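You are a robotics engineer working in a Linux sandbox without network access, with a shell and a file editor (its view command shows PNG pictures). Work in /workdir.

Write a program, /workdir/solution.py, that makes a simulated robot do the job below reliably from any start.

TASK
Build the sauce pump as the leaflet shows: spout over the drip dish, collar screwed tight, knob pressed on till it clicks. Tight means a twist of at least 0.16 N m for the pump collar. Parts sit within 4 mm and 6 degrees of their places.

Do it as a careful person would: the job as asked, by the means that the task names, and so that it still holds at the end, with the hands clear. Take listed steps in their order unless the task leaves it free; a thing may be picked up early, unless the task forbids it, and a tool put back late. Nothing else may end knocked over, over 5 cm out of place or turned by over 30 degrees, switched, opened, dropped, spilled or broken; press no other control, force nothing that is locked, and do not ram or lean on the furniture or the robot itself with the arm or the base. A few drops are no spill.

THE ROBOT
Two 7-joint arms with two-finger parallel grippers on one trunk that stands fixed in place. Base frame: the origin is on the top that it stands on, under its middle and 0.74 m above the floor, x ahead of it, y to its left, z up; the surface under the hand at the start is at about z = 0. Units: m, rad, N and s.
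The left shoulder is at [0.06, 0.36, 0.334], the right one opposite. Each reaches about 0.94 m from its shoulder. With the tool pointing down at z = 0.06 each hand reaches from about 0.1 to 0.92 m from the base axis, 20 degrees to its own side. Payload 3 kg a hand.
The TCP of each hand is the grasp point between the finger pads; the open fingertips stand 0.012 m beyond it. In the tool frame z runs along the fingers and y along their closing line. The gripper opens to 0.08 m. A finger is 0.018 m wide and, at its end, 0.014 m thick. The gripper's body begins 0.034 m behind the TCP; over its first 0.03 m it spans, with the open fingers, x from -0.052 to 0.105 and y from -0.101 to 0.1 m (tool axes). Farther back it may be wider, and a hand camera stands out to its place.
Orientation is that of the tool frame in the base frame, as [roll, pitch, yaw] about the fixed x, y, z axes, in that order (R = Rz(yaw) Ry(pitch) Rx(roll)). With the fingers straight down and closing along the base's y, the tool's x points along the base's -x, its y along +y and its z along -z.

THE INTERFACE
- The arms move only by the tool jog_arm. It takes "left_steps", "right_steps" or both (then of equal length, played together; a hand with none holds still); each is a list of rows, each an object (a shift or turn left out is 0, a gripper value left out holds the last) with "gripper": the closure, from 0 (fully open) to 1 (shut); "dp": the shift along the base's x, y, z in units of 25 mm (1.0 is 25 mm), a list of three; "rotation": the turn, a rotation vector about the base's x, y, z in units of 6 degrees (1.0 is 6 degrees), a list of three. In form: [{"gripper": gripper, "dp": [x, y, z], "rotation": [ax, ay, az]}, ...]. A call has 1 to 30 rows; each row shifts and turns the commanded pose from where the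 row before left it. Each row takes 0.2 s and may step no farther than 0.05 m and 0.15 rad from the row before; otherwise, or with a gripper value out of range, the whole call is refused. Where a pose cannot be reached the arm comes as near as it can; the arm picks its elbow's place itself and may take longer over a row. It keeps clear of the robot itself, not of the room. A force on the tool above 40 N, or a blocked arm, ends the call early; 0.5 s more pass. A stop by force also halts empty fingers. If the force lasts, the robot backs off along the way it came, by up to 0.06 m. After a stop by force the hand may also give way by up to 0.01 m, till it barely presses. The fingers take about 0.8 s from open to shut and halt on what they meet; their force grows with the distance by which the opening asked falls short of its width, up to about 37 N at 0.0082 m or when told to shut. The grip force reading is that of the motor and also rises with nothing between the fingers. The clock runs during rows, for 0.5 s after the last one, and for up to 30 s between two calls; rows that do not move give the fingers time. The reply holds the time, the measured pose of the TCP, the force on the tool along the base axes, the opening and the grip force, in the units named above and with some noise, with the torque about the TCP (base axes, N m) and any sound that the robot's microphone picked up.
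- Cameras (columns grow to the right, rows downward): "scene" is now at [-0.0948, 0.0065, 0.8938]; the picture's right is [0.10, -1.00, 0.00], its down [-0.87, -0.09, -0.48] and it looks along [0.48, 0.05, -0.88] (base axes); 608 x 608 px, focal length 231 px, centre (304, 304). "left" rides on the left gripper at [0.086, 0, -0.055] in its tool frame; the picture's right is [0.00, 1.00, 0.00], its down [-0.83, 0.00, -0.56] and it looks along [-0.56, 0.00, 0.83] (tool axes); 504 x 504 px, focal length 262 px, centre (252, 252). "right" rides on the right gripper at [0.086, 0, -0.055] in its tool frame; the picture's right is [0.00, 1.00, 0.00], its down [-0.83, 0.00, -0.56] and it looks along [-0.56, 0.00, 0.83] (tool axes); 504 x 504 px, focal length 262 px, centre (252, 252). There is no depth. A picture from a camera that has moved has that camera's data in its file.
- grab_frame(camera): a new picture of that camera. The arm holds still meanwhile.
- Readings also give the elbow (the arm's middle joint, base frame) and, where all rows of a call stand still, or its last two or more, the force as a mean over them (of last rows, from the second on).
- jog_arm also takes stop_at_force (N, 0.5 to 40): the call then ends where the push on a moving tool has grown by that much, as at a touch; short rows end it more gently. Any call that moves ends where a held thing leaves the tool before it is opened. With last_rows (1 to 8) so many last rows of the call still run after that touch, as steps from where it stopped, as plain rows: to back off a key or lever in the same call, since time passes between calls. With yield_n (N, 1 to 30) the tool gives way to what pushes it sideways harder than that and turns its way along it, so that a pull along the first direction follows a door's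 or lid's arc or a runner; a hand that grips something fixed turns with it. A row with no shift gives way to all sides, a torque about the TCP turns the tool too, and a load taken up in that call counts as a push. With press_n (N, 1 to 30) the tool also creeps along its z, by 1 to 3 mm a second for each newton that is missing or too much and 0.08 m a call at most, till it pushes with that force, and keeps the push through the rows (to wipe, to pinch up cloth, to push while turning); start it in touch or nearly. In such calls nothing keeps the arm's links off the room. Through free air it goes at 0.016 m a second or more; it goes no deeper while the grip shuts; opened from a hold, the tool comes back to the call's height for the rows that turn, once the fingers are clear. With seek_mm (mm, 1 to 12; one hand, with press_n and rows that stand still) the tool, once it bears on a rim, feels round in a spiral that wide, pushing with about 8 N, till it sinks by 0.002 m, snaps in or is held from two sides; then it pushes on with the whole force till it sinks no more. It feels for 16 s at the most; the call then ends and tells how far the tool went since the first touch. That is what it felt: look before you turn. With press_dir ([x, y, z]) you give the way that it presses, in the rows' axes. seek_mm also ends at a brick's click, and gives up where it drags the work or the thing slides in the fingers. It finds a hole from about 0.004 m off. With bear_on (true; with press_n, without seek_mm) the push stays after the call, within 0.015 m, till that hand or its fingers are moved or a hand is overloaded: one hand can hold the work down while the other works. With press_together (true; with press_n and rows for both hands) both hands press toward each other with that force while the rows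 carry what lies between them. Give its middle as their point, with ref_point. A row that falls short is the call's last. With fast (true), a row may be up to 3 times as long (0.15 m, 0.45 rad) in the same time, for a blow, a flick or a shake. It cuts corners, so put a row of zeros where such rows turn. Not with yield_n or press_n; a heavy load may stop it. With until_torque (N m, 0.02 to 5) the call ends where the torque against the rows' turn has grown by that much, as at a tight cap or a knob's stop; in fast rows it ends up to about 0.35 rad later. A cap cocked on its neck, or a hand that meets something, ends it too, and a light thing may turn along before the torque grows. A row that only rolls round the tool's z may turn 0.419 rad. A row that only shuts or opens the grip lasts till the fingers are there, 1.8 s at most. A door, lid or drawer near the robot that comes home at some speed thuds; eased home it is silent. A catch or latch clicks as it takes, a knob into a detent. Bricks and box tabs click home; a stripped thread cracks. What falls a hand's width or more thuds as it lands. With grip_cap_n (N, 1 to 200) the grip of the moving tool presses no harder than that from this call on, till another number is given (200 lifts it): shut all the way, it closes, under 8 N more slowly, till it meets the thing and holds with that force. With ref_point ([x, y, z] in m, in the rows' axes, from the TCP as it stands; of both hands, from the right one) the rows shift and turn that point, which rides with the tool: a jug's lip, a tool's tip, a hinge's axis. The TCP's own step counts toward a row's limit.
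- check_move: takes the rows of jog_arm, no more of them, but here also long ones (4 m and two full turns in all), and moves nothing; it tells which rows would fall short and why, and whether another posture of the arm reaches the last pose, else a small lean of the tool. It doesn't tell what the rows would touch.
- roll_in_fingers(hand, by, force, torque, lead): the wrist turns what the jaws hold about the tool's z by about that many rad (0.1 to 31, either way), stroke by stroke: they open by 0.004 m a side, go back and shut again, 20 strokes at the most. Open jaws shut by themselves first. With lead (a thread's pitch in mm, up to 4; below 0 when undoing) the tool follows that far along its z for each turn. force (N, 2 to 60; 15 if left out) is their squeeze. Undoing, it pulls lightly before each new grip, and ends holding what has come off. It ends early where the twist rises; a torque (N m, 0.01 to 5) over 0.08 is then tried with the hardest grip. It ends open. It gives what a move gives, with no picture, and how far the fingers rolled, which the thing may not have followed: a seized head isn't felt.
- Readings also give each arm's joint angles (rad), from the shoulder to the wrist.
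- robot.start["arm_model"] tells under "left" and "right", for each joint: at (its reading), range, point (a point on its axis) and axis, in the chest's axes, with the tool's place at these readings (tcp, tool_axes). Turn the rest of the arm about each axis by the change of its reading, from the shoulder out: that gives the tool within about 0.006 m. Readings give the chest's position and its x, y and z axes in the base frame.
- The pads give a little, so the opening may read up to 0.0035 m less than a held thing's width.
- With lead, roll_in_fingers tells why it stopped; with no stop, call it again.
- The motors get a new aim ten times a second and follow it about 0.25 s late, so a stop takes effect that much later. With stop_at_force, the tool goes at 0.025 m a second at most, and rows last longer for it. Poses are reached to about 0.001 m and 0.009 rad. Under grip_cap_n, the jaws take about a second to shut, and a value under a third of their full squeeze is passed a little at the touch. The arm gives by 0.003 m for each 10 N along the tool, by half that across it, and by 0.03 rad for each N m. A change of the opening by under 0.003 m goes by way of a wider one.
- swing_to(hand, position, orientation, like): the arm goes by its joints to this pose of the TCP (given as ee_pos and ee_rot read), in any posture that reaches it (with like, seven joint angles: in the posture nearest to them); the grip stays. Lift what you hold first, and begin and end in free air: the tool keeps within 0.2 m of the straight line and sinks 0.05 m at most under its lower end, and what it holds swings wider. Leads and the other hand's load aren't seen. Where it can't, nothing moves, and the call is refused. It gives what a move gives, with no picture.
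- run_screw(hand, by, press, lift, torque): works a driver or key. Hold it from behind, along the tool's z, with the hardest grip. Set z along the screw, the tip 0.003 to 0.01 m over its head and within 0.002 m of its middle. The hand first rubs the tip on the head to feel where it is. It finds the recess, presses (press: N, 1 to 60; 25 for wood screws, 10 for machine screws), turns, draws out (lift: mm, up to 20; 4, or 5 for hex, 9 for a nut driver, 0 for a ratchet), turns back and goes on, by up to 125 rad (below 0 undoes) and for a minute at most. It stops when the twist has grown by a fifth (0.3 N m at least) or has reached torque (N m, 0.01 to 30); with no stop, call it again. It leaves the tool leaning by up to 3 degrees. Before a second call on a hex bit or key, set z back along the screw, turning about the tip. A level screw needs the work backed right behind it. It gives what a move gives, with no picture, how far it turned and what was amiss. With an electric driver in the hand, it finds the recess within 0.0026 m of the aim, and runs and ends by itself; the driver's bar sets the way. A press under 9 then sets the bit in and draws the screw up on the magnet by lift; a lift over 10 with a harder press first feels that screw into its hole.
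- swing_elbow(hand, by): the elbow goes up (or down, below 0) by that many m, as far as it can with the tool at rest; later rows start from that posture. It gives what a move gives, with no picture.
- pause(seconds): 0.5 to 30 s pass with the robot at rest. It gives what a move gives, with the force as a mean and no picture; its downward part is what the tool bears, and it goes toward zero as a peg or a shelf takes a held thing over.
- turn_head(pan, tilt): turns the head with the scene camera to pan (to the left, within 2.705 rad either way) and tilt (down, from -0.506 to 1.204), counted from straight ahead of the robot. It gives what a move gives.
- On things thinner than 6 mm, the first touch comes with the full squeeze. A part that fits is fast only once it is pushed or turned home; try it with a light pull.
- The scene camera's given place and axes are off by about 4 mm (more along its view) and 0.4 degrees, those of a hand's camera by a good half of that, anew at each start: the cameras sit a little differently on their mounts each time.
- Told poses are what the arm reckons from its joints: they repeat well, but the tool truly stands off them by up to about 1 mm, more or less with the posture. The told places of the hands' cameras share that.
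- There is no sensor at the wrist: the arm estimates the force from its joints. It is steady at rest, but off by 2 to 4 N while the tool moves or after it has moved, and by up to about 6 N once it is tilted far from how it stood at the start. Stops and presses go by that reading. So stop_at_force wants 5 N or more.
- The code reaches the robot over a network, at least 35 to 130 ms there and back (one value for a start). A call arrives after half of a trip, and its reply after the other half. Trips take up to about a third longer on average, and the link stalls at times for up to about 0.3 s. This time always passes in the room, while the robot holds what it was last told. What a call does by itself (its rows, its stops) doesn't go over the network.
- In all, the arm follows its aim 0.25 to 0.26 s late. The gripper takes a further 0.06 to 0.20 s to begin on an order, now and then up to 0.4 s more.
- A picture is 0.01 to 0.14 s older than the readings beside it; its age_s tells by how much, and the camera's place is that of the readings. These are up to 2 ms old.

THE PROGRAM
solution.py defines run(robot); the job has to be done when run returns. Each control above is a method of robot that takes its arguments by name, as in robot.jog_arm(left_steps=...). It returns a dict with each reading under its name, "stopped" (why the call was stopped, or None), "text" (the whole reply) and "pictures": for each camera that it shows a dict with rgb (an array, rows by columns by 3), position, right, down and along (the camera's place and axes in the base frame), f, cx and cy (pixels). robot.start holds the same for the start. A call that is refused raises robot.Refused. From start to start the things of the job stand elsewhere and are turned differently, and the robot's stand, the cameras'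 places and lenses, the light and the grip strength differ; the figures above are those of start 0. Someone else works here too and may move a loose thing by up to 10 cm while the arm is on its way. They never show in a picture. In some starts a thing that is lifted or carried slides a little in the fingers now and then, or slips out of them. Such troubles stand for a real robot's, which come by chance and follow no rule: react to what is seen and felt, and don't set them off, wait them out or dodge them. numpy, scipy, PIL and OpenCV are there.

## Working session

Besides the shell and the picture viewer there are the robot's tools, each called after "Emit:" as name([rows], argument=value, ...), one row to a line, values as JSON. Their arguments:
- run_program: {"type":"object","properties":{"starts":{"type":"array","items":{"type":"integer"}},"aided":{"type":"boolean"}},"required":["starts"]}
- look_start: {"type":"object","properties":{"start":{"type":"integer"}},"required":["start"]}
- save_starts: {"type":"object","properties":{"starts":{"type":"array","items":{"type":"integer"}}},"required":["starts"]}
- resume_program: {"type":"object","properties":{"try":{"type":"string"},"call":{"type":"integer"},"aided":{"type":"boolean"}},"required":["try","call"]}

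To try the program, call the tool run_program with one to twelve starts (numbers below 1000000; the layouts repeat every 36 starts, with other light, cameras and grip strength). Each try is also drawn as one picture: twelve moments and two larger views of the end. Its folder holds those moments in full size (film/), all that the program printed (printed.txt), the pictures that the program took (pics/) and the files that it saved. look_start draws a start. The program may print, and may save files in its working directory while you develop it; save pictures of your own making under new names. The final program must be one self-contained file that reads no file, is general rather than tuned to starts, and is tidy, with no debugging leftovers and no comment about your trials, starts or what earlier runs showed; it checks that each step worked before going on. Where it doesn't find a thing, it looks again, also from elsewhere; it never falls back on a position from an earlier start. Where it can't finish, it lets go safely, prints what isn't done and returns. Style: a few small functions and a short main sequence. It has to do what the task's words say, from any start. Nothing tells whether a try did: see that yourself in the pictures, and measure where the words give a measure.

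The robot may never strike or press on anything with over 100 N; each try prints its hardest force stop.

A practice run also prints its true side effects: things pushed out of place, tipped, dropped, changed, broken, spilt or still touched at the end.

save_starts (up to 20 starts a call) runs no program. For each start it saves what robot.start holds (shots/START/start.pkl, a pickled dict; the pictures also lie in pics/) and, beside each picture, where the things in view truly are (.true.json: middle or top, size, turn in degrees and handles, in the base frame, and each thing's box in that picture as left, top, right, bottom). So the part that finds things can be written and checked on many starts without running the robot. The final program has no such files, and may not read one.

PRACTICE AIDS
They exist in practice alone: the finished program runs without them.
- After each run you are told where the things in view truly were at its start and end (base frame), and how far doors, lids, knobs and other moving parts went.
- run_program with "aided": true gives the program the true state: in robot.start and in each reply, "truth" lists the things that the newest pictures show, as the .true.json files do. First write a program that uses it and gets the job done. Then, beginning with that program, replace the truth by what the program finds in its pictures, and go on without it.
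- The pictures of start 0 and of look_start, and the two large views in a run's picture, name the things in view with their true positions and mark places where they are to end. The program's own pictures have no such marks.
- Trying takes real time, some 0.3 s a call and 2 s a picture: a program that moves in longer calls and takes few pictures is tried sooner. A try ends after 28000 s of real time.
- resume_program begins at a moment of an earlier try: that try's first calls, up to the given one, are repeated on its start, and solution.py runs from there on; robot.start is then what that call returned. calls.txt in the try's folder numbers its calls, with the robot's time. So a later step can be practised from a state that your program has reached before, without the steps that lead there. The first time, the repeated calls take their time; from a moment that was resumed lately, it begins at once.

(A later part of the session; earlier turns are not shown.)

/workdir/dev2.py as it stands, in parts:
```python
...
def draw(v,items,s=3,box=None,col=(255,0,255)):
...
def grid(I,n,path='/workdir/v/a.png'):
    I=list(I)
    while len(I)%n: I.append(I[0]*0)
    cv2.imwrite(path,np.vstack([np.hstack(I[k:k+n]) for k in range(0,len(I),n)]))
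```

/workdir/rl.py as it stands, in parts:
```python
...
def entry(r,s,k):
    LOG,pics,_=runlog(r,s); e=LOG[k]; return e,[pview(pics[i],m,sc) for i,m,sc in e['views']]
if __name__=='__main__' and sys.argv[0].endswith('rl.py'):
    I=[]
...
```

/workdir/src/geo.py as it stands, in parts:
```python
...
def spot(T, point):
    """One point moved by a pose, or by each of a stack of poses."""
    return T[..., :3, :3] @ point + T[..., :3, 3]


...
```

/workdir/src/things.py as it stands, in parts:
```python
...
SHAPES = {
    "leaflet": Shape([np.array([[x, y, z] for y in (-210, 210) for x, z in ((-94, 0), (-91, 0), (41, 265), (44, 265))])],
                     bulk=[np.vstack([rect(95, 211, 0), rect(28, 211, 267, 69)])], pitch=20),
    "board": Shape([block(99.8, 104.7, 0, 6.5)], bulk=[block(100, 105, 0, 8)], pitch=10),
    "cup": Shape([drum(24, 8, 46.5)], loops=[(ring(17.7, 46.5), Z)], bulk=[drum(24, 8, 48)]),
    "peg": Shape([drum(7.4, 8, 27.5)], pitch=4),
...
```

```bash
cd /workdir; W=210 ./lg 023 2 238 322
```

```text
[238 446.4] L jog 1  1.0 -> [354. 67.8 179.9] w44.8 F [-1.3 -0.7 0.8] 
[239 453.5] L jog 30  {until_torque 0.25} -> [353.9 66.9 180.] w43.8 F [-0.5 -0.8 1.1] STOP23 torque 
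[240 454.5] L jog 1  0.300 -> [353.9 67. 180.] w55.8 F [-0.5 0.1 0.5] 
[241 456.8] L jog 9  -> [353.7 67.7 180.2] w55.8 F [-1.2 -0.8 0.] 
[242 458.5] L jog 1  1.0 -> [353.9 67.4 180.3] w44.8 F [-0.6 -1.1 0.3] 
[243 460.9] L jog 14  {until_torque 0.25} -> [353.6 66.9 180.3] w43.8 F [-1.7 -0.6 0.8] STOP8 torque 
[244 462.4] L jog 1  0.300 -> [353.6 66.9 180.2] w55.8 F [-1.7 0. -0.1] 
[245 463.1] L jog 1  -> [353.7 67.1 180.1] w55.8 F [-1. -1.3 0.8] 
[246 464.6] L jog 1  1.0 -> [353.7 67.2 180.2] w44.4 F [-1.9 -1.4 0.4] 
[247 465.6] L jog 14  {until_torque 0.25} -> [353.8 67.3 180.2] w44.8 F [-0.6 -0.9 1.] STOP3 torque 
[248 467.1] L jog 1  0.302 -> [353.8 67.3 180.1] w55.6 F [-0.4 -0.6 0.3] 
[249 470.4] L jog 4 [0.7 -0. 70.] {saf 20} -> [354.6 67.4 250.] w55.6 F [-0.8 -0.5 -0.2] 
[250 470.4] #63 s_built body moved [-1.1 -0. -0.] sup 0.72 | err [1.3 1.3 0.6] tilt 0.0/0 yaw -174/-84.0
[250 470.4] #64 confirm collar moved [-0.3 -0.6 0.] [-0. 0. 0.] sup 0.74 | err [0.3 0.9 0.6] tilt 0.0/0 yaw -174/-165.0
[250 470.4] ===== install knob
[250 470.4] choose knob 0.003 0.3s ('right', 'axis', array([0., 0., -1.]), 'open', 40, 'PASS', 0.63)
[251 473.8] L swing_to -> [432.7 361.4 644.1] w55.6 F [-0.6 -1.4 0.5] 
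[252 474.9] R jog 1  0.5 -> [433.1 -360.1 644.1] w39.6 F [1.3 2.6 1.2] 
[253 476.6] R swing_to -> [494.8 -185.2 345.9] w39.6 F [0.7 1.7 0.] 
[254 478.2] R swing_to -> [497.8 -220.8 98.9] w39.6 F [-0.2 1.5 1.2] 
[255 478.2] #65 sight knob moved [-2.2 0.4 0.4] [-0.5 -0. -0.] sup 0.83 rat 0.78 | err [-0.9 0.1 -0.] tilt 179.5/180 yaw -1/60.0
[256 479.6] R jog 1 [-3.1 1.4 -14.5] {saf 15} -> [494.8 -219.5 84.2] w39.6 F [0.8 0.4 0.8] 
[257 482.4] R jog 3 [0.3 -0.3 -55.2] {saf 10} -> [494.6 -219.2 28.9] w39.6 F [0.5 0.9 -1.] 
[258 483.4] R jog 1  1.0 -> [494.6 -219.2 29.1] w21.2 F [0.1 -0.1 -1.2] 
[259 483.4] #66 s_load knob moved [-0.4 0.3 -0.2] [-0.2 0.5 -0.] sup 0.70 | err [-0.6 -0.1 -0.] tilt 179.5/180 yaw -1/60.0
[260 486.5] R jog 4 [0. 0. 60.] {saf 25} -> [495.1 -219.6 89.] w21.2 F [-1.4 1.8 -0.6] 
[261 486.5] #67 s_load knob moved [-0.2 0. 0.1] [0.2 0. -0.] sup 0.70 | err [-1.5 -0.5 -0.1] tilt 179.7/180 yaw -1/60.0
[262 488.9] R swing_to -> [367.2 -226.4 129.4] w21.2 F [-0.6 1.8 -0.7] 
[263 488.9] Mishap: a move was refused: it found no way there; nothing moved.
[264 488.9] #68 s_load knob moved [0.2 0.1 -0.8] [-0.1 0.1 0.1] sup 0.81 | err [0.1 -0.4 0.5] tilt 130.5/131 yaw -43/33.0
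[265 493.7] R jog 5 [0. 0. -99.8] {saf 6} -> [368.1 -227.1 39.2] w21.2 F [-0.5 0.8 1.8] STOP5 force 
[266 495.1] R jog 1  0.597 -> [368.1 -227.1 39.2] w32.0 F [-1.4 0.6 -0.2] 
[267 498.5] R jog 4 [45. -27.6 46.] {saf 20} -> [412.5 -254.3 85.] w32.0 F [-1.6 1.9 0.9] 
[268 499.6] R swing_to -> [420.8 -246.5 160.5] w32.0 F [-0.4 0.9 -1.5] 
[269 501.8] R swing_to -> [433.5 -360.9 644.] w32.0 F [0.1 1.1 0.9] 
[270 502.9] L jog 1  0.0 -> [433.6 361.4 643.9] w79.6 F [-0.6 -0.5 0.9] 
[271 505.8] L swing_to -> [386.5 310.7 285.9] w79.6 F [-0.3 -0.7 0.5] 
[273 507.3] L swing_to -> [393. 39.1 344.3] w79.6 F [-1.3 -0.8 1.1] 
[274 508.4] L swing_to -> [342.9 -5.3 271.3] w79.6 F [-0.1 -0.6 0.2] 
[276 511.1] L swing_to -> [296.8 180.9 270.] w79.6 F [-1. -1.7 -0.7] 
[278 513.6] L swing_to -> [343. 373. 265.5] w79.6 F [-0.3 -0.4 0.6] 
[280 516.0] L swing_to -> [433.2 360.9 644.2] w79.6 F [-1.2 -0.9 0.5] 
[281 517.4] R jog 1  0.0 -> [433.6 -360.8 643.9] w79.6 F [-0.4 0.6 0.3] 
[282 520.2] R swing_to -> [387. -310.4 284.9] w79.6 F [1. 2. 0.6] 
[284 522.3] R swing_to -> [395.4 -158.4 350.9] w79.6 F [0. 0.3 0.6] 
[285 523.8] R swing_to -> [343.5 4.6 271.] w79.6 F [-0.9 0.6 1.] 
[287 527.2] R swing_to -> [297.3 -180.4 270.6] w79.6 F [-1.2 0.8 -1.2] 
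[289 529.7] R swing_to -> [343.3 -373.1 265.4] w79.6 F [-2.4 2.5 -0.1] 
[291 532.2] R swing_to -> [433.5 -360.2 643.5] w79.6 F [-0.6 1.3 0.6] 
[291 532.2] search knob 6 [0.342 -0.207 -0.003] | err [0.6 -0.1 -11.7] tilt 1.9/180 yaw -3/15.0
[291 532.2] choose knob 0.003 0.8s ('left', 'axis', array([0.02, 0.02, -1.]), 'open', 56, 'final', 0.87)
[292 535.3] L jog 1  0.300 -> [433.3 360.9 644.] w55.6 F [-1.1 -0.8 1.1] 
[293 537.8] L swing_to -> [560.5 59.4 414.3] w55.6 F [-0.8 -1.2 1.] 
[294 539.5] L swing_to -> [340.4 -208.4 93.8] w55.6 F [-0.3 -0.1 0.9] 
[295 539.5] #69 sight knob moved [-0.9 0.8 1.3] [-0.5 0.8 0.] sup 0.70 rat 0.61 | err [-0.2 0.7 -10.4] tilt 1.0/180 yaw -3/15.0
[296 541.6] L jog 1 [-0.2 0.1 -14.3] {saf 15} -> [340.3 -209.1 79.7] w55.6 F [-1.6 -1.5 1.1] 
[297 544.4] L jog 3 [0.5 1.6 -55.1] {saf 10} -> [340.5 -207.4 24.1] w55.6 F [-1.5 -0.6 1.1] 
[298 546.0] L jog 1  1.0 -> [340.5 -207.4 24.1] w36.4 F [-1. -0.4 0.9] 
[299 546.0] #70 s_load knob moved [-1.1 0.3 1.2] [0.1 0.6 0.] sup 0.59 | err [-1.2 0.9 -9.8] tilt 0.7/180 yaw -3/15.0
[300 549.2] L jog 4 [0. 0. 60.] {saf 25} -> [341. -207.7 83.7] w36.4 F [0.2 -0.8 -1.1] 
[301 549.2] #71 s_load knob moved [-0.3 -0. 0.1] [0. 0.4 0.] sup 0.50 | err [-1.5 1.6 -9.6] tilt 0.9/180 yaw -3/15.0
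[302 552.4] L swing_to -> [359.1 22.5 262.4] w36.4 F [-1.2 0. -0.3] 
[303 552.4] #72 s_load knob moved [0.2 -0. 0.1] [0.3 0.1 -0.] sup 0.54 | err [0.6 2.8 -9.5] tilt 0.1/179 yaw -68/-50.0
[303 552.4] #73 s_built body moved [-1.9 -0.2 -0.] sup 0.71 | err [0.5 1.2 0.6] tilt 0.0/0 yaw -174/-84.0
[303 552.4] #74 s_built plunger moved [0.2 -0.1 0.] sup 0.51 | err [0.5 2.7 0.6] tilt 0.0/0 yaw -174/-36.0
[304 555.0] L jog 3 [-5.1 43.9 -0.] {saf 15} -> [354.2 66.4 261.9] w36.4 F [-0.2 -0.3 0.1] 
[305 558.1] L jog 13 [-0.4 0.1 -18.] {saf 6} -> [354.6 66.2 243.8] w36.4 F [0.3 -1.1 1.2] 
[306 558.1] #75 s_load knob moved [0. -0. -0.] [0. 0. 0.] sup 0.45 | err [0.2 2.9 -8.8] tilt 0.2/179 yaw -69/-51.0
[306 558.1] #76 s_built body moved [-1.8 -0.3 -0.1] sup 0.78 | err [0.5 1.1 0.5] tilt 0.0/0 yaw -174/-84.0
[306 558.1] #77 s_built plunger moved [0.3 -0.1 0.1] sup 0.55 | err [0.5 2.6 0.6] tilt 0.0/0 yaw -174/-36.0
[307 559.2] L jog 1 [-0.7 0.8 0.] {saf 15} -> [353. 66.9 243.7] w36.4 F [-1. -1. 0.7] 
[308 561.9] L jog 11 [0.8 -0.4 -15.7] {saf 6} -> [354. 66.5 229.8] w36.4 F [-2. -1.3 4.3] 
[309 563.5] L jog 5  {press_n 10, 'press_dir': [0, 0, -1]} -> [355. 66.3 229.8] w36.4 F [-2.2 -0.5 8.5] 
[310 565.2] L jog 2 [0. 0. 31.3] {saf 25} -> [354.5 66.7 257.7] w36.4 F [-0.7 -0.6 -0.8] 
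[311 565.2] #78 s_load knob moved [-0. -0.2 -0.1] [-0.1 0. -0.] sup 0.54 | err [-0. 1.8 -8.6] tilt 0.3/179 yaw -69/-50.0
[312 566.5] L swing_to -> [358.3 23.3 262.6] w36.4 F [-0.2 -0.8 0.2] 
[313 566.5] #79 s_load knob moved [-0. 0. 0.] [0. 0. -0.] sup 0.54 | err [0.2 2.3 -9.1] tilt 0.2/179 yaw -68/-50.0
[313 566.5] #80 s_built body moved [-2. -0. 0.1] sup 0.67 | err [0.3 1.3 0.7] tilt 0.0/0 yaw -174/-84.0
[313 566.5] #81 s_built plunger moved [0.3 -0.2 0.1] sup 0.50 | err [0.5 2.6 0.7] tilt 0.0/0 yaw -174/-36.0
[314 569.0] L jog 3 [-4.6 43.3 -0.] {saf 15} -> [354.7 66. 262.8] w36.4 F [-1.2 -1.9 0.5] 
[315 572.2] L jog 13 [-0.8 0.6 -18.6] {saf 6} -> [353.5 66.1 245.] w36.4 F [-0.3 -1.2 0.4] 
[316 572.2] #82 s_load knob moved [0.1 0. 0.1] [-0. -0. -0.] sup 0.49 | err [0.2 3.2 -9.] tilt 0.2/179 yaw -69/-50.0
[316 572.2] #83 s_built body moved [-1.9 -0.1 -0.] sup 0.76 | err [0.4 1.3 0.6] tilt 0.0/0 yaw -174/-84.0
[316 572.2] #84 s_built plunger moved [0.5 -0.2 0.1] sup 0.57 | err [0.7 2.5 0.6] tilt 0.0/0 yaw -174/-36.0
[317 573.2] L jog 1 [0.5 0.4 0.] {saf 15} -> [353.4 66. 244.8] w36.4 F [-0.7 -1.1 0.7] 
[318 576.5] L jog 12 [0.5 0.5 -16.8] {saf 6} -> [353.7 65.7 230.] w36.4 F [-1. -0.5 1.7] STOP12 force 
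[319 578.0] L jog 5  {press_n 10, 'press_dir': [0, 0, -1]} -> [354.5 66. 229.6] w36.4 F [-1.2 -0.2 9.7] 
[320 579.8] L jog 2 [0. 0. 31.5] {saf 25} -> [353.1 66. 257.7] w36.4 F [-1.4 -0.9 -0.4] 
[320 579.8] Mishap: the knob doesn't go in.
[321 579.8] #85 s_load knob moved [-0.1 -0.1 -0.1] [0. 0. -0.] sup 0.54 | err [-0.1 1.8 -9.] tilt 0.2/179 yaw -69/-50.0
[322 581.2] L swing_to -> [377.7 48.7 270.6] w36.4 F [-1. -1.1 0.1] 
```

```bash
cd /workdir && W=210 ./lg 023 2 322 668 'Mishap|choose|search|sight|swing' | awk 'NR<200' | grep -v 'w79\|w80' | head -70; echo; W=210 ./lg 023 40 20 100 | grep -v 'search'
```

```text
[322 581.2] L swing_to -> [377.7 48.7 270.6] w36.4 F [-1. -1.1 0.1] 
[323 583.5] L swing_to -> [352.4 -251.1 93.] w36.4 F [0.3 -0.4 0.9] 
[329 597.0] L swing_to -> [502.1 132.5 562.7] w47.6 F [0. -1.2 1.1] 
[330 599.0] L swing_to -> [434. 360.7 644.6] w47.6 F [-0.2 -1.1 1.4] 
[353 625.4] search knob 6 [0.340 -0.210 0.037] | err [0.1 -0.7 -0.5] tilt 179.7/180 yaw 5/-42.0
[353 625.4] choose knob 0.003 0.4s ('left', 'axis', array([0., -0., -1.]), 'open', 40, 'PASS', 0.72)
[355 630.3] L swing_to -> [367.9 -151.6 258.8] w39.6 F [-0.2 -0.4 0.5] 
[356 631.8] L swing_to -> [339.9 -210.5 106.9] w39.6 F [-0.6 -0.6 0.4] 
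[357 631.8] #87 sight knob moved [-0.4 1.4 0.7] [0.1 0.3 -0.] sup 0.76 rat 0.74 | err [-0.3 0.8 0.2] tilt 179.9/180 yaw 5/-42.0
[364 642.9] L swing_to -> [406.7 -20.9 397.4] w21.2 F [-1.6 -0.8 -1.8] 
[365 642.9] Mishap: a move was refused: it found no way there; nothing moved.
[367 645.6] L swing_to -> [371.9 -240.8 97.3] w21.2 F [-0.3 -0.9 0.6] 
[373 658.4] L swing_to -> [557.5 60.6 418.3] w32.2 F [-1.8 -1.6 0.4] 
[374 660.1] L swing_to -> [433.1 360.5 644.5] w32.2 F [-1.4 -1.3 0.4] 
[395 687.2] search knob 6 [0.339 -0.211 -0.003] | err [-0.7 -0.2 -11.8] tilt 1.8/180 yaw 4/-41.0
[395 687.2] choose knob 0.003 0.8s ('left', 'axis', array([-0.01, -0.03, -1.]), 'open', 56, 'final', 0.94)
[397 693.4] L swing_to -> [422.2 -225.6 346.1] w56.0 F [-1.2 -1.3 1.5] 
[398 694.8] L swing_to -> [341. -208.1 93.9] w56.0 F [-1.2 -1.9 1.5] 
[399 694.8] #92 sight knob moved [0.5 1.6 1.] [1. -0.4 0.] sup 0.70 rat 0.60 | err [-0.2 1.5 -10.8] tilt 0.7/180 yaw 4/-41.0
[406 706.5] L swing_to -> [376.4 38.5 256.2] w36.6 F [-2.3 -0.5 0.2] 
[460 756.5] L swing_to -> [383. 47.3 254.6] w36.6 F [-2.2 -0.6 -0.9] 
[512 803.5] Mishap: the knob doesn't go in.
[514 804.7] L swing_to -> [349.6 45.4 264.2] w36.6 F [-1.7 0.6 -0.2] 
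[515 806.5] L swing_to -> [375.8 -126.5 188.9] w36.6 F [-1.7 0.5 -0.9] 
[516 807.8] L swing_to -> [371.1 -190.6 86.] w36.6 F [-2.8 -0.8 -0.9] 
[524 825.1] L swing_to -> [508.4 130.9 489.6] w58.6 F [-1.5 -1.2 -0.6] 
[525 826.8] L swing_to -> [433.7 361.2 644.1] w58.6 F [-0.9 -0.8 1.5] 
[551 859.9] search knob 6 [0.321 -0.222 -0.003] | err [0.4 -0.5 -11.6] tilt 3.7/180 yaw -5/99.0
[551 859.9] choose knob 0.003 0.6s ('left', 'axis', array([-0.25, -0.19, -0.95]), 'open', 56, 'final', 1.21)
[553 864.6] L swing_to -> [546.7 35.4 411.7] w55.6 F [-1.2 0.1 2.] 
[554 866.3] L swing_to -> [340.6 -206.2 92.] w55.6 F [-1.6 -0.5 0.3] 
[555 866.3] #200 sight knob moved [0.8 1.3 1.] [1.2 -2. 0.1] sup 0.80 rat 0.78 | err [1.2 0.8 -10.5] tilt 2.1/180 yaw -5/99.0
[562 877.5] L swing_to -> [377.3 -59.4 222.7] w0.0 F [-0.8 0.1 0.2] stopped (left hand): the held thing left the tool; the commanded pose is now the measured one 
[562 877.5] Mishap: the left arm was stopped: stopped (left hand): the held thing left the tool; the commanded pose is now the measured one.
[564 879.8] L swing_to -> [432.3 361.3 643.9] w0.0 F [-1.1 -1.1 1.3] 
[587 905.8] search knob 6 [0.330 -0.208 0.037] | err [-0.7 0.7 -0.4] tilt 178.3/180 yaw 3/73.0
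[587 905.8] choose knob 0.003 0.4s ('left', 'axis', array([-0.02, 0.02, -1.]), 'open', 40, 'PASS', 0.75)
[589 911.4] L swing_to -> [446.2 -77.6 291.4] w40.0 F [-2.1 -0.7 1.6] 
[590 912.8] L swing_to -> [332.1 -208.6 106.5] w40.0 F [-0.7 -1. 0.4] 
[591 912.8] #204 sight knob moved [0.9 1.1 0.6] [-1.1 -1. 0.] sup 0.77 rat 0.74 | err [0.2 1.8 0.2] tilt 179.7/180 yaw 3/73.0
[598 924.5] L swing_to -> [399.7 18.5 355.3] w20.0 F [-2.1 -1.4 -0.6] 
[599 924.5] Mishap: a move was refused: it found no way there; nothing moved.
[601 926.8] L swing_to -> [337.2 -250.4 97.4] w20.0 F [-1.3 -0.1 1.1] 
[607 940.8] L swing_to -> [495.6 -0.7 541.5] w31.0 F [-1.2 -0.8 -0.6] 
[608 942.4] L swing_to -> [432.9 361.3 644.6] w31.0 F [-1. 0.1 0.] 
[630 969.3] search knob 6 [0.331 -0.208 -0.002] | err [0.1 0.4 -11.4] tilt 1.3/180 yaw 4/73.0
[630 969.3] choose knob 0.003 0.8s ('left', 'axis', array([-0.18, -0.16, -0.97]), 'open', 56, 'final', 0.95)
[632 974.8] L swing_to -> [543.3 38.5 412.7] w56.0 F [-0.9 -0.6 1.5] 
[633 977.3] L swing_to -> [344.7 -196.2 94.2] w56.0 F [-2.1 -1.8 1.5] 
[634 977.3] #209 sight knob moved [0.4 0.5 0.8] [0.4 -0.3 -0.] sup 0.79 rat 0.76 | err [0.5 0.9 -10.6] tilt 1.8/180 yaw 4/73.0
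[641 988.5] L swing_to -> [392.5 47.5 265.3] w36.6 F [-2.2 -0.7 0.] 
[651 1005.6] L swing_to -> [397.6 25.1 337.6] w36.6 F [-1.2 0.4 -0.3] 
[652 1006.6] L swing_to -> [422.9 29. 352.7] w36.6 F [-2.5 -1.5 -0.6] 
[660 1018.3] Mishap: the knob doesn't go in.
[662 1020.7] L swing_to -> [424. -133.5 269.9] w36.6 F [-2. -0.2 -0.4] 
[668 1034.5] L swing_to -> [433.5 361.6 644.1] w47.6 F [-1. -1.1 1.3] 

[21 31.2] R swing_to -> [342. -372.5 265.] w80.0 F [0.2 0.9 0.6] 
[23 33.7] R swing_to -> [432.6 -359. 643.9] w80.0 F [1.4 0.8 -1.3] 
[23 33.7] choose jar 0.003 0.4s ('right', 'axis', array([-0.15, 0.48, -0.86]), 'open', 76, 'final', 0.95)
[24 59.0] R jog 1  0.050 -> [432.5 -359. 643.6] w76.0 F [-0.3 1.7 -0.1] 
[25 61.4] R swing_to -> [550.6 -29.4 486.9] w76.0 F [0.8 1.6 0.5] 
[26 63.8] R swing_to -> [359. 287.9 298.6] w76.0 F [0.5 0.8 0.4] 
[27 65.2] R swing_to -> [300.7 325.4 174.9] w76.0 F [-0.2 1.7 0.2] 
[28 65.2] #0 sight jar moved [-1. 3.2 -1.2] [-0.1 0.5 0.1] sup 0.71 rat 0.59 | err [-1. 2.4 -1.5] tilt 0.5/0 yaw 107/-163.0
[29 66.8] R jog 1 [-2. 10.7 -14.8] {saf 15} -> [298.2 335.6 160.7] w76.0 F [-1.4 0.8 1.3] 
[30 69.6] R jog 3 [-8.4 26.4 -47.5] {saf 10} -> [289.6 361.9 112.9] w76.0 F [0.9 1.7 1.7] 
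[31 71.3] R jog 1  1.0 -> [289.6 361.8 112.9] w57.6 F [0.3 1.3 0.9] 
[32 71.3] #1 s_load jar moved [-0.6 2.4 5.1] [-1. -0.7 0.5] sup 0.82 | err [-2. 4.3 3.2] tilt 1.0/0 yaw 108/-163.0
[33 74.5] R jog 4 [0. 0. 60.] {saf 25} -> [289.9 362.6 173.4] w57.6 F [0.3 0.6 -1.9] 
[34 74.5] #2 s_load jar moved [-0.5 -0.1 -0.1] [-0.1 0. 0.7] sup 0.78 | err [-2.1 4. 3.4] tilt 1.1/0 yaw 109/-163.0
[35 77.4] R swing_to -> [328.4 125.4 241.1] w57.6 F [0.9 0.9 -1.] 
[36 79.4] R swing_to -> [316.3 61.9 226.] w57.6 F [-0.5 0.1 -0.8] 
[37 79.4] #3 s_load jar moved [0.2 -0.2 -0.] [0. 0.1 0.2] sup 0.78 | err [-4.9 -1.1 3.6] tilt 0.3/1 yaw -180/-91.0
[37 79.4] #4 s_built stand moved [0. 0.1 -0.1] sup 0.72 | err [0.1 -0.1 -0.1] tilt 0.0/0 yaw 179/-90.0
[38 81.8] R jog 2 [38.8 -1.3 0.] {saf 15} -> [355.9 60.3 226.1] w57.6 F [0. 0.2 -1.4] 
[39 85.4] R jog 15 [-0.4 0.1 -21.1] {saf 6} -> [355.6 60.4 206.] w57.6 F [-0.6 0.4 0.6] 
[40 85.4] #5 s_load jar moved [0.1 -0.1 -0.] [0. -0. 0.1] sup 0.75 | err [-4.9 -1. 4.5] tilt 0.1/1 yaw 180/-92.0
[40 85.4] #6 s_built stand moved [0. 0.5 -0.2] sup 0.73 | err [0.1 0.4 -0.2] tilt 0.0/0 yaw 179/-90.0
[41 86.4] R jog 1 [0. 0.1 0.] {saf 15} -> [355.6 60.9 206.2] w57.6 F [-0.7 0.6 1.] 
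[42 88.0] R jog 30 [-0.1 0.1 -91.2] {saf 6} -> [355.2 61.7 199.3] w57.6 F [0.4 -0.3 -0.9] STOP5 force 
[43 88.0] #7 s_load jar moved [6.3 -0.1 8.7] [-0.2 -8.4 0.3] sup 0.83 | err [-6.1 -0.6 11.] tilt 8.5/8 yaw -180/-91.0
[43 88.0] #8 s_built stand moved [-0. -0. 0.] sup 0.76 | err [0.1 -0.1 0.] tilt 0.0/0 yaw 179/-90.0
[44 89.2] R jog 2 [-1.1 -0.4 3.5] {saf 15} -> [354.8 60.3 203.4] w57.6 F [0. 0. 1.5] 
[45 90.2] R jog 30 [-1. 0.6 -96.9] {saf 6} -> [354.4 60.3 202.8] w57.6 F [-1.1 0.7 -1.2] STOP2 force 
[46 90.2] #9 s_load jar moved [1.3 -0.1 -0.1] [-0.2 -1.8 -0.] sup 0.80 | err [-5.2 -0.5 11.8] tilt 2.0/1 yaw 179/-93.0
[46 90.2] #10 s_built stand moved [0. 0.4 -0.2] sup 0.66 | err [0.1 0.2 -0.2] tilt 0.0/0 yaw 180/-90.0
[47 91.2] R jog 1 [-0.3 -0.7 3.] {saf 15} -> [354.5 58.9 206.8] w57.6 F [1.1 0.3 -1.2] 
[48 92.3] R jog 30 [-0.1 0.7 -100.5] {saf 6} -> [354.1 59.1 205.2] w57.6 F [0.8 -0.1 -1.5] STOP2 force 
[49 92.3] #11 s_load jar moved [0.5 -0. -0.] [-0.1 -0.8 -0.] sup 0.76 | err [-5.5 -0.6 11.1] tilt 0.6/0 yaw 180/-92.0
[49 92.3] #12 s_built stand moved [-0. -0. -0.] sup 0.70 | err [0.1 -0.2 -0.] tilt 0.0/0 yaw 180/-90.0
[50 93.3] R jog 1 [0.8 2.3 3.] {saf 15} -> [355.6 62. 207.8] w57.6 F [0.5 -0.7 -2.1] 
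[51 94.6] R jog 30 [-0.6 -0.6 -101.3] {saf 6} -> [355.6 62.5 203.8] w57.6 F [-1.1 -0.2 0.3] STOP3 force 
[52 94.6] #13 s_load jar moved [0.5 -0. -0.] [-0.1 -0.8 -0.] sup 0.81 | err [-5.2 -0.6 11.] tilt 0.7/0 yaw 180/-92.0
[52 94.6] #14 s_built stand moved [0. 0.2 -0.1] sup 0.70 | err [0.1 0. -0.1] tilt 0.0/0 yaw 179/-90.0
[53 95.6] R jog 1 [-2.8 -2. 3.] {saf 15} -> [352.3 59.6 207.7] w57.6 F [-1. 0.5 -1.7] 
[54 101.4] R jog 30 [0.3 0.6 -101.4] {saf 6} -> [351. 59.8 123.2] w57.6 F [-2.7 -0.4 -2.2] STOP26 force 
[55 101.4] #15 s_load jar moved [-0.4 0. 0.] [0.1 0.6 0.1] sup 0.93 | err [-5.7 -0.7 11.1] tilt 0.7/1 yaw 180/-92.0
[55 101.4] #16 s_built stand moved [-0.5 0.3 1.2] sup 0.74 | err [-0.4 -0.1 1.1] tilt 0.0/0 yaw -180/-90.0
[56 102.5] R jog 1 [4.3 -0.1 3.] {saf 15} -> [352.2 59.2 125.7] w57.6 F [-8.1 -1.4 -2.8] 
[57 103.6] R jog 13 [2.9 0.5 -18.1] {saf 6} -> [352.2 59.5 125.2] w57.6 F [-0.3 1.2 -1.5] STOP3 force 
[58 103.6] #17 s_load jar moved [-2.1 0.1 0.] [0.1 2.8 0.] sup 0.86 | err [-4.9 -0.9 12.4] tilt 2.8/3 yaw -180/-91.0
[58 103.6] #18 s_built stand moved [-0.5 0.4 1.] sup 0.65 | err [-0.4 -0. 1.] tilt 0.1/0 yaw -180/-90.0
[59 104.6] R jog 1 [1.3 3. 3.3] {saf 15} -> [351.5 60.9 128.4] w57.6 F [-3. -4.6 -2.2] 
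[60 106.4] R jog 14 [2. 1.7 -20.7] {saf 6} -> [351.6 61.3 122.4] w57.6 F [-2.2 -2.7 -2.5] STOP6 force 
[61 106.4] #19 s_load jar moved [-0.4 0. 0.] [-0. 0.4 0.] sup 0.74 | err [-4.6 -0.3 11.2] tilt 0.6/1 yaw -179/-90.0
[61 106.4] #20 s_built stand moved [-0. 0.5 0.9] sup 0.73 | err [0.1 0.1 0.9] tilt 0.1/0 yaw -180/-90.0
[62 107.4] R jog 1 [1.3 -2.5 3.] {saf 15} -> [352.6 60.7 124.3] w57.6 F [-7.7 0.4 -2.7] 
[63 108.8] R jog 12 [1. -1.6 -16.7] {saf 6} -> [352.5 60.6 124.] w57.6 F [0.3 0. -1.7] STOP4 force 
[64 108.8] #21 s_load jar moved [-0.7 0.1 0.1] [0.2 0.8 0.2] sup 0.79 | err [-5.4 -0.8 11.8] tilt 1.2/1 yaw -180/-91.0
[64 108.8] #22 s_built stand moved [-0.3 0.5 0.7] sup 0.71 | err [-0.1 0.1 0.7] tilt 0.1/0 yaw -180/-90.0
[65 109.9] R jog 1 [4.7 1.1 3.1] {saf 15} -> [353. 61. 125.7] w57.6 F [-7.2 -1.9 -0.5] 
[66 111.2] R jog 13 [3.7 0.7 -18.4] {saf 6} -> [353. 61.2 123.9] w57.6 F [-0.5 0. -0.4] STOP4 force 
[67 111.2] #23 s_load jar moved [-1.3 -0.1 0.2] [-0.3 1.6 -0.2] sup 0.64 | err [-4.3 -0.8 12.2] tilt 2.0/3 yaw -179/-91.0
[67 111.2] #24 s_built stand moved [-0.4 0.4 0.7] sup 0.66 | err [-0.3 0.1 0.7] tilt 0.1/0 yaw 180/-90.0
[68 112.2] R jog 1 [-0.4 0.4 3.2] {saf 15} -> [352.1 60.6 127.1] w57.6 F [-1.5 -1.7 -0.5] 
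[69 114.2] R jog 14 [0.4 0.9 -19.8] {saf 6} -> [352.3 60.8 120.1] w57.6 F [-0.1 -2.1 0.5] STOP7 force 
[70 114.2] #25 s_load jar moved [-0.3 0. 0.] [0.1 0.5 0.1] sup 0.63 | err [-5.3 -0.5 12.] tilt 0.7/1 yaw -179/-91.0
[70 114.2] #26 s_built stand moved [-0.3 0.5 0.6] sup 0.73 | err [-0.2 0. 0.6] tilt 0.1/0 yaw -180/-90.0
[71 115.3] R jog 1 [3.8 -2.7 3.1] {saf 15} -> [352. 61. 122.3] w57.6 F [-7.1 2.7 -1.9] 
[72 116.7] R jog 11 [3.8 -2.4 -15.1] {saf 6} -> [352.2 60.7 121.5] w57.6 F [-0.2 0. -1.1] STOP4 force 
[73 116.7] #27 s_load jar moved [-0.6 0.1 0.1] [0.1 0.8 0.1] sup 0.67 | err [-5.2 -1. 11.4] tilt 1.1/1 yaw -179/-91.0
[73 116.7] #28 s_built stand moved [-0.3 0.4 0.4] sup 0.69 | err [-0.2 0.1 0.4] tilt 0.1/0 yaw 180/-90.0
[74 117.7] R jog 1 [3.2 3. 3.1] {saf 15} -> [352.3 60.9 122.4] w57.6 F [-6.7 -5.6 -0.9] 
[75 119.1] R jog 11 [3.3 2.3 -15.4] {saf 6} -> [352.6 61.3 121.5] w57.8 F [-0.3 -0.4 -1.6] STOP4 force 
[76 119.1] #29 s_load jar moved [-0.5 0.1 0.1] [-0. 0.5 0.1] sup 0.59 | err [-4.9 -0.3 11.4] tilt 0.7/1 yaw -179/-90.0
[76 119.1] #30 s_built stand moved [-0.3 0.5 0.5] sup 0.71 | err [-0.2 0.4 0.5] tilt 0.1/0 yaw 180/-90.0
[77 120.1] R jog 1 [-0.1 -2. 3.1] {saf 15} -> [352.1 59.8 124.5] w57.8 F [0.8 2.1 -1.2] 
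[78 121.8] R jog 12 [0.6 -0.4 -17.4] {saf 6} -> [352.2 60. 119.4] w57.8 F [-0.2 2. 0.] STOP6 force 
[79 121.8] #31 s_load jar moved [-0.3 -0. 0.] [-0.1 0.4 -0.1] sup 0.64 | err [-5.4 -0.5 11.8] tilt 0.3/1 yaw 180/-92.0
[79 121.8] #32 s_built stand moved [-0.2 0.5 0.6] sup 0.71 | err [-0.1 0.3 0.6] tilt 0.1/0 yaw 180/-90.0
[80 123.0] R jog 1 [6. 0.1 3.] {saf 15} -> [353.2 59.3 121.9] w57.8 F [-13. -0.4 0.1] 
[81 124.1] R jog 11 [4.9 0.8 -14.7] {saf 6} -> [352.8 59.6 121.3] w57.6 F [-1.1 -0.6 -0.7] STOP3 force 
[82 124.1] #33 s_load jar moved [-0.6 0. 0.1] [0.3 0.7 0.1] sup 0.59 | err [-4.1 -0.4 12.3] tilt 1.0/2 yaw -180/-91.0
[82 124.1] #34 s_built stand moved [-0.3 0.3 0.6] sup 0.72 | err [-0.2 0.1 0.6] tilt 0.1/0 yaw 180/-90.0
[83 125.2] R jog 1 [0.6 3.9 3.1] {saf 15} -> [353.1 60.8 123.] w57.6 F [-2.1 -6.2 -4.] 
[84 126.3] R jog 11 [0.5 2.4 -15.8] {saf 6} -> [353.2 60.8 122.8] w57.6 F [-2.4 -3.9 -1.9] STOP3 force 
[85 126.3] #35 s_load jar moved [-0.1 -0. 0.] [-0.1 0.1 -0.1] sup 0.64 | err [-4.6 -0.5 11.5] tilt 0.8/1 yaw -179/-91.0
[85 126.3] #36 s_built stand moved [0.1 0.4 0.4] sup 0.69 | err [0.2 -0. 0.4] tilt 0.1/0 yaw -180/-90.0
[86 127.3] R jog 1 [2. -3.8 3.1] {saf 15} -> [352.9 60.3 125.2] w57.6 F [-5.3 -1.7 -2.9] 
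[87 128.9] R jog 13 [2.4 -2.6 -18.2] {saf 6} -> [352.8 60.6 122.1] w57.6 F [0.3 0.5 -2.7] STOP5 force 
[88 133.3] R jog 5 [0. 0. 95.5] {saf 25} -> [352.2 60.4 217.4] w57.6 F [-1. 1.6 -1.6] 
[89 133.3] #37 s_load jar moved [0.1 0. 0.] [0. 0.1 0.] sup 0.64 | err [-4.4 -1.2 11.6] tilt 0.7/1 yaw 180/-91.0
[89 133.3] Mishap: the jar can't be set down as it is held.
[90 133.3] #38 s_load jar moved [0. -0. -0.] [0. 0. 0.] sup 0.64 | err [-4.3 -1.2 11.5] tilt 0.7/1 yaw 180/-91.0
[91 135.8] R swing_to -> [260.8 382.6 161.2] w57.6 F [-0.6 1.3 -0.5] 
[92 135.8] #39 s_load jar moved [-0.3 0.2 -5.5] [-0.2 -0.1 0.] sup 0.67 | err [-4. 1.7 6.5] tilt 0.2/1 yaw 150/-121.0
[93 138.2] R jog 2 [32.8 -21.4 -5.] {saf 15} -> [293.6 361.5 155.8] w57.6 F [-1.6 2.1 -0.6] 
[94 142.2] R jog 17 [-0.3 -0.1 -50.7] {saf 6} -> [293.4 361.7 112.] w57.6 F [-1.3 1.4 -0.3] STOP17 force 
[95 143.2] R jog 1  0.142 -> [293.4 361.7 112.] w68.6 F [-0.6 0.8 -0.1] 
[96 146.6] R jog 4 [33.2 -20.4 58.2] {saf 20} -> [326.1 341.1 169.8] w68.6 F [-0.8 0.2 -0.3] 
[96 146.6] choose jar 0.003 0.3s ('right', 'axis', array([-0.22, 0.13, -0.97]), 'open', 76, 'final', 0.68)
[97 147.9] R jog 1  0.050 -> [326.1 341.1 169.6] w75.5 F [-1.3 0.3 0.2] 
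[98 149.0] R swing_to -> [305.1 354.7 181.9] w75.5 F [0.2 0.7 0.] 
[99 149.0] #40 sight jar moved [1. 0.4 -1.7] [-0.1 0.2 -1.6] sup 0.76 rat 0.69 | err [-4. 2.8 -2.2] tilt 0.2/0 yaw 148/-121.0
[100 150.6] R jog 1 [-2.1 1.1 -16.2] {saf 15} -> [302. 355.9 165.6] w75.5 F [0.3 0.9 -0.1] 
```

```bash
cd /workdir && W=210 ./lg 023 50 58 72; W=210 ./lg 023 50 250 290
```

```text
[58 111.3] #17 s_built stand moved [-1.3 -0.8 0.3] sup 0.73 | err [-1.2 -1.6 0.3] tilt 0.0/0 yaw -174/-85.0
[58 111.3] #18 confirm jar moved [-5.1 -0.6 -0.8] [-1.1 0.3 -1.8] sup 0.79 | err [-5.5 -2.2 -1.] tilt 1.2/0 yaw -176/-85.0
[58 111.3] ===== install body
[58 111.3] choose body 0.003 0.4s None
[58 111.3] choose body 0.002 4.6s ('right', 'axis', array([0.17, -0.04, -0.99]), 'open', 43, 'PASS', 1.7)
[59 119.0] L swing_to -> [476.2 200.4 430.3] w68.4 F [1.2 -0.5 0.1] 
[60 121.9] L swing_to -> [432.1 358.8 644.4] w68.4 F [1. 0.2 0.] 
[61 123.0] R jog 1  0.462 -> [432.3 -359.5 643.8] w42.9 F [0.5 -0.2 0.1] 
[62 127.2] R swing_to -> [557.9 -19.1 536.4] w42.9 F [2.8 -0.6 0.6] 
[63 129.2] R swing_to -> [517.3 212.7 312.4] w42.9 F [1.9 0.2 -1.] 
[64 131.7] R swing_to -> [457.8 369.4 236.] w42.9 F [2.3 -1.5 0.] 
[65 133.5] R swing_to -> [275.5 298.6 108.] w42.9 F [2.1 0.3 0.2] 
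[66 133.5] #19 sight body moved [-1.4 0.9 -0.5] [0.1 0.5 -0.1] sup 0.73 rat 0.63 | err [-0.9 -0.5 -0.6] tilt 84.1/84 yaw -157/-22.0
[67 135.0] R jog 1 [2.5 -0.3 -16.1] {saf 15} -> [278.3 297.9 91.3] w42.9 F [0.5 -0.1 0.6] 
[68 137.7] R jog 3 [8.1 -2.2 -53.7] {saf 10} -> [286.2 296.9 42.] w42.9 F [-0.1 -1.5 9.4] 
[68 137.7] Mishap: the hand is blocked on its way to the body.
[69 143.7] R jog 1  0.326 -> [286.1 296.9 42.] w43.3 F [1.2 -0.2 0.9] 
[70 147.1] R jog 4 [-9.9 3.2 69.2] {saf 20} -> [276.4 298.8 106.8] w53.9 F [0. 0.5 -1.5] 
[70 147.1] choose body 0.003 0.4s ('right', 'axis', array([0.17, 0.24, -0.95]), 'open', 43, 'PASS', 4.58)
[71 148.5] R jog 1  0.462 -> [276. 298.8 106.5] w42.9 F [0.8 0. -2.] 
[72 149.8] R swing_to -> [256.1 323.2 102.] w42.9 F [1.4 -1. 0.1] 
[250 446.0] R jog 1  0.300 -> [334.4 159.7 179.7] w56.1 F [1.1 -0.9 1.3] 
[251 447.1] R jog 2  -> [335. 159.9 179.8] w56.1 F [1.3 -0.7 -0.2] 
[252 448.6] R jog 1  1.0 -> [334.2 159.8 179.7] w44.7 F [0.5 0.2 -0.5] 
[253 450.4] R jog 14  {until_torque 0.25} -> [334.2 159.9 179.6] w44.7 F [1. -0.9 0.2] STOP6 torque 
[254 451.4] R jog 1  0.303 -> [334.2 159.9 179.7] w55.7 F [0.9 -1.4 0.1] 
[255 454.7] R jog 4 [-0.2 -0.4 70.] {saf 20} -> [333.4 159.4 249.9] w55.7 F [-0.3 -1.1 -1.8] 
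[256 454.7] #88 s_built body moved [2.4 0.2 0.1] sup 0.76 | err [-0.8 -1.6 -0.9] tilt 0.0/0 yaw -176/-86.0
[256 454.7] #89 confirm collar moved [-0.4 -0.7 3.9] [-0.7 -0.4 0.] sup 0.69 | err [-1.8 -1.8 -2.] tilt 0.8/0 yaw -176/-158.0
[257 456.3] R jog 1  0.275 -> [333.4 158.7 249.9] w57.6 F [0.6 -1.3 -0.9] 
[258 460.4] R swing_to -> [330.4 157.8 250.3] w57.6 F [0.4 -0.5 -2.] 
[259 460.4] #90 s_built body moved [2.1 2.9 0.2] sup 0.79 | err [-1.1 1.1 -0.8] tilt 0.0/0 yaw -176/-86.0
[260 461.5] R jog 1 [3. 2. -10.] {saf 15} -> [333.9 160.4 240.5] w57.6 F [-0.8 -1.2 0.1] 
[261 462.6] R jog 1 [-0.5 0.2 -15.1] {saf 15} -> [332.7 160.9 225.4] w57.6 F [0.5 -1.9 0.3] 
[262 462.6] #91 s_built body moved [2.4 3.1 0.3] sup 0.80 | err [-0.8 1.4 -0.7] tilt 0.0/0 yaw -176/-86.0
[263 463.7] R jog 1 [0.8 -0.1 -10.] {saf 15} -> [333.9 160.2 215.8] w57.6 F [0.6 0.2 1.4] 
[264 465.5] R jog 2 [-0.2 0.6 -30.3] {saf 15} -> [333.8 160.7 184.7] w57.6 F [-0.5 0. 1.4] 
[265 467.9] R jog 10 [-0.1 0.1 -9.2] {saf 5} -> [333.9 161.5 180.4] w57.6 F [0.9 -0.9 1.2] STOP9 force 
[266 468.6] R jog 1 [0. 0. 0.5] {saf 15} -> [333.9 161.5 180.4] w57.6 F [0.7 -1.2 1.2] 
[267 469.9] R jog 1  0.300 -> [333.9 161.5 180.4] w55.7 F [0.7 -0.8 1.1] 
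[268 471.6] R jog 6  -> [333.6 161.1 180.2] w55.7 F [-0.1 0. 0.] 
[269 473.1] R jog 1  1.0 -> [333.6 160.9 180.3] w44.7 F [0.7 -0.4 0.4] 
[270 479.7] R jog 30  {until_torque 0.8} -> [333.4 161.5 182.2] w44.7 F [0.2 0.7 1.4] 
[271 481.1] R jog 1  0.300 -> [333.3 161.3 180.7] w55.7 F [0.2 1.8 0.7] 
[272 484.1] R jog 12  -> [333.5 161.6 180.] w55.7 F [0.5 -0.6 -0.2] 
[273 485.7] R jog 1  1.0 -> [333.5 161.1 180.1] w44.9 F [1.2 -0.6 1.4] 
[274 492.3] R jog 30  {until_torque 0.8} -> [333.7 161.3 181.1] w44.9 F [0. -2.5 2.9] 
[274 492.3] Mishap: the collar doesn't sit in its place.
[275 493.2] R jog 1  0.301 -> [333.4 161.5 180.2] w55.9 F [-0.1 0.3 2.1] 
[276 496.6] R jog 4 [0.3 0.1 70.] {saf 20} -> [333.5 161. 250.6] w55.9 F [0.9 -0.6 -2.2] 
[277 498.0] R jog 1  0.275 -> [333.6 161. 250.4] w57.9 F [1.3 -0.3 -1.4] 
[278 502.1] R swing_to -> [330.7 158.4 250.8] w57.9 F [1.1 -1.5 -1.3] 
[279 502.1] #92 s_built body moved [1.8 4. 0.2] sup 0.78 | err [-1.4 1.7 -0.9] tilt 0.0/0 yaw -174/-84.0
[280 503.2] R jog 1 [2.4 3.4 -10.] {saf 15} -> [332.4 161.1 240.1] w57.9 F [-0.5 -1. 1.1] 
[281 504.4] R jog 1 [0.6 0.6 -14.7] {saf 15} -> [333.7 162.3 225.6] w57.9 F [-0.1 -1. 1.6] 
[282 504.4] #93 s_built body moved [1.8 4.3 0.3] sup 0.81 | err [-1.3 2. -0.8] tilt 0.0/0 yaw -174/-84.0
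[283 505.5] R jog 1 [-0.7 -0.6 -10.] {saf 15} -> [333.2 162.5 216.4] w57.9 F [0.6 0. 0.1] 
[284 507.3] R jog 2 [-0.2 -0.5 -30.9] {saf 15} -> [332.9 161.5 184.9] w57.9 F [0.6 -0.4 1.4] 
[285 509.8] R jog 10 [0.1 0.5 -9.4] {saf 5} -> [332.9 163.4 180.] w57.9 F [1.1 -1.8 0.] STOP10 force 
[286 510.6] R jog 1 [0. 0. 0.5] {saf 15} -> [332.4 162.4 179.8] w57.9 F [1.2 -1.1 -0.2] 
[287 511.8] R jog 1  0.300 -> [332.5 162.4 179.8] w55.9 F [0.9 -0.8 0.] 
[288 513.7] R jog 7  -> [332.5 162. 180.6] w55.9 F [-1.3 -2.1 0.3] 
[289 515.4] R jog 1  1.0 -> [332.8 162.5 180.4] w44.9 F [-0.4 -1.5 -0.5] 
[290 519.7] R jog 30  {until_torque 0.25} -> [333. 161.4 179.8] w44.9 F [1.3 -1.7 -0.4] STOP15 torque 
```

```bash
cd /workdir && rm -f v/a.png; S=1.0 python3 - <<'E'
exec(open('rl.py').read().split("if __name__")[0])
I=[]
for r,s,k,sc in (('023',40,0,1),('023',40,1,1),('023',40,7,1),('023',50,18,1),('023',50,89,2),('023',2,69,3)):
    e,V=entry(r,s,k); v=V[-1]; sh=SHAPES[e['name']]
    im=draw(v,[(sh,e['P'])],sc*1.1,(spot(e['P'],sh.middle),520) if sc>1 else (spot(v.T,.1*Z),520)); cv2.putText(im,f'{s}#{k}',(5,20),0,.6,(0,255,255),2); I.append(im)
grid(I,3)
E
```

```text
(no output)
```

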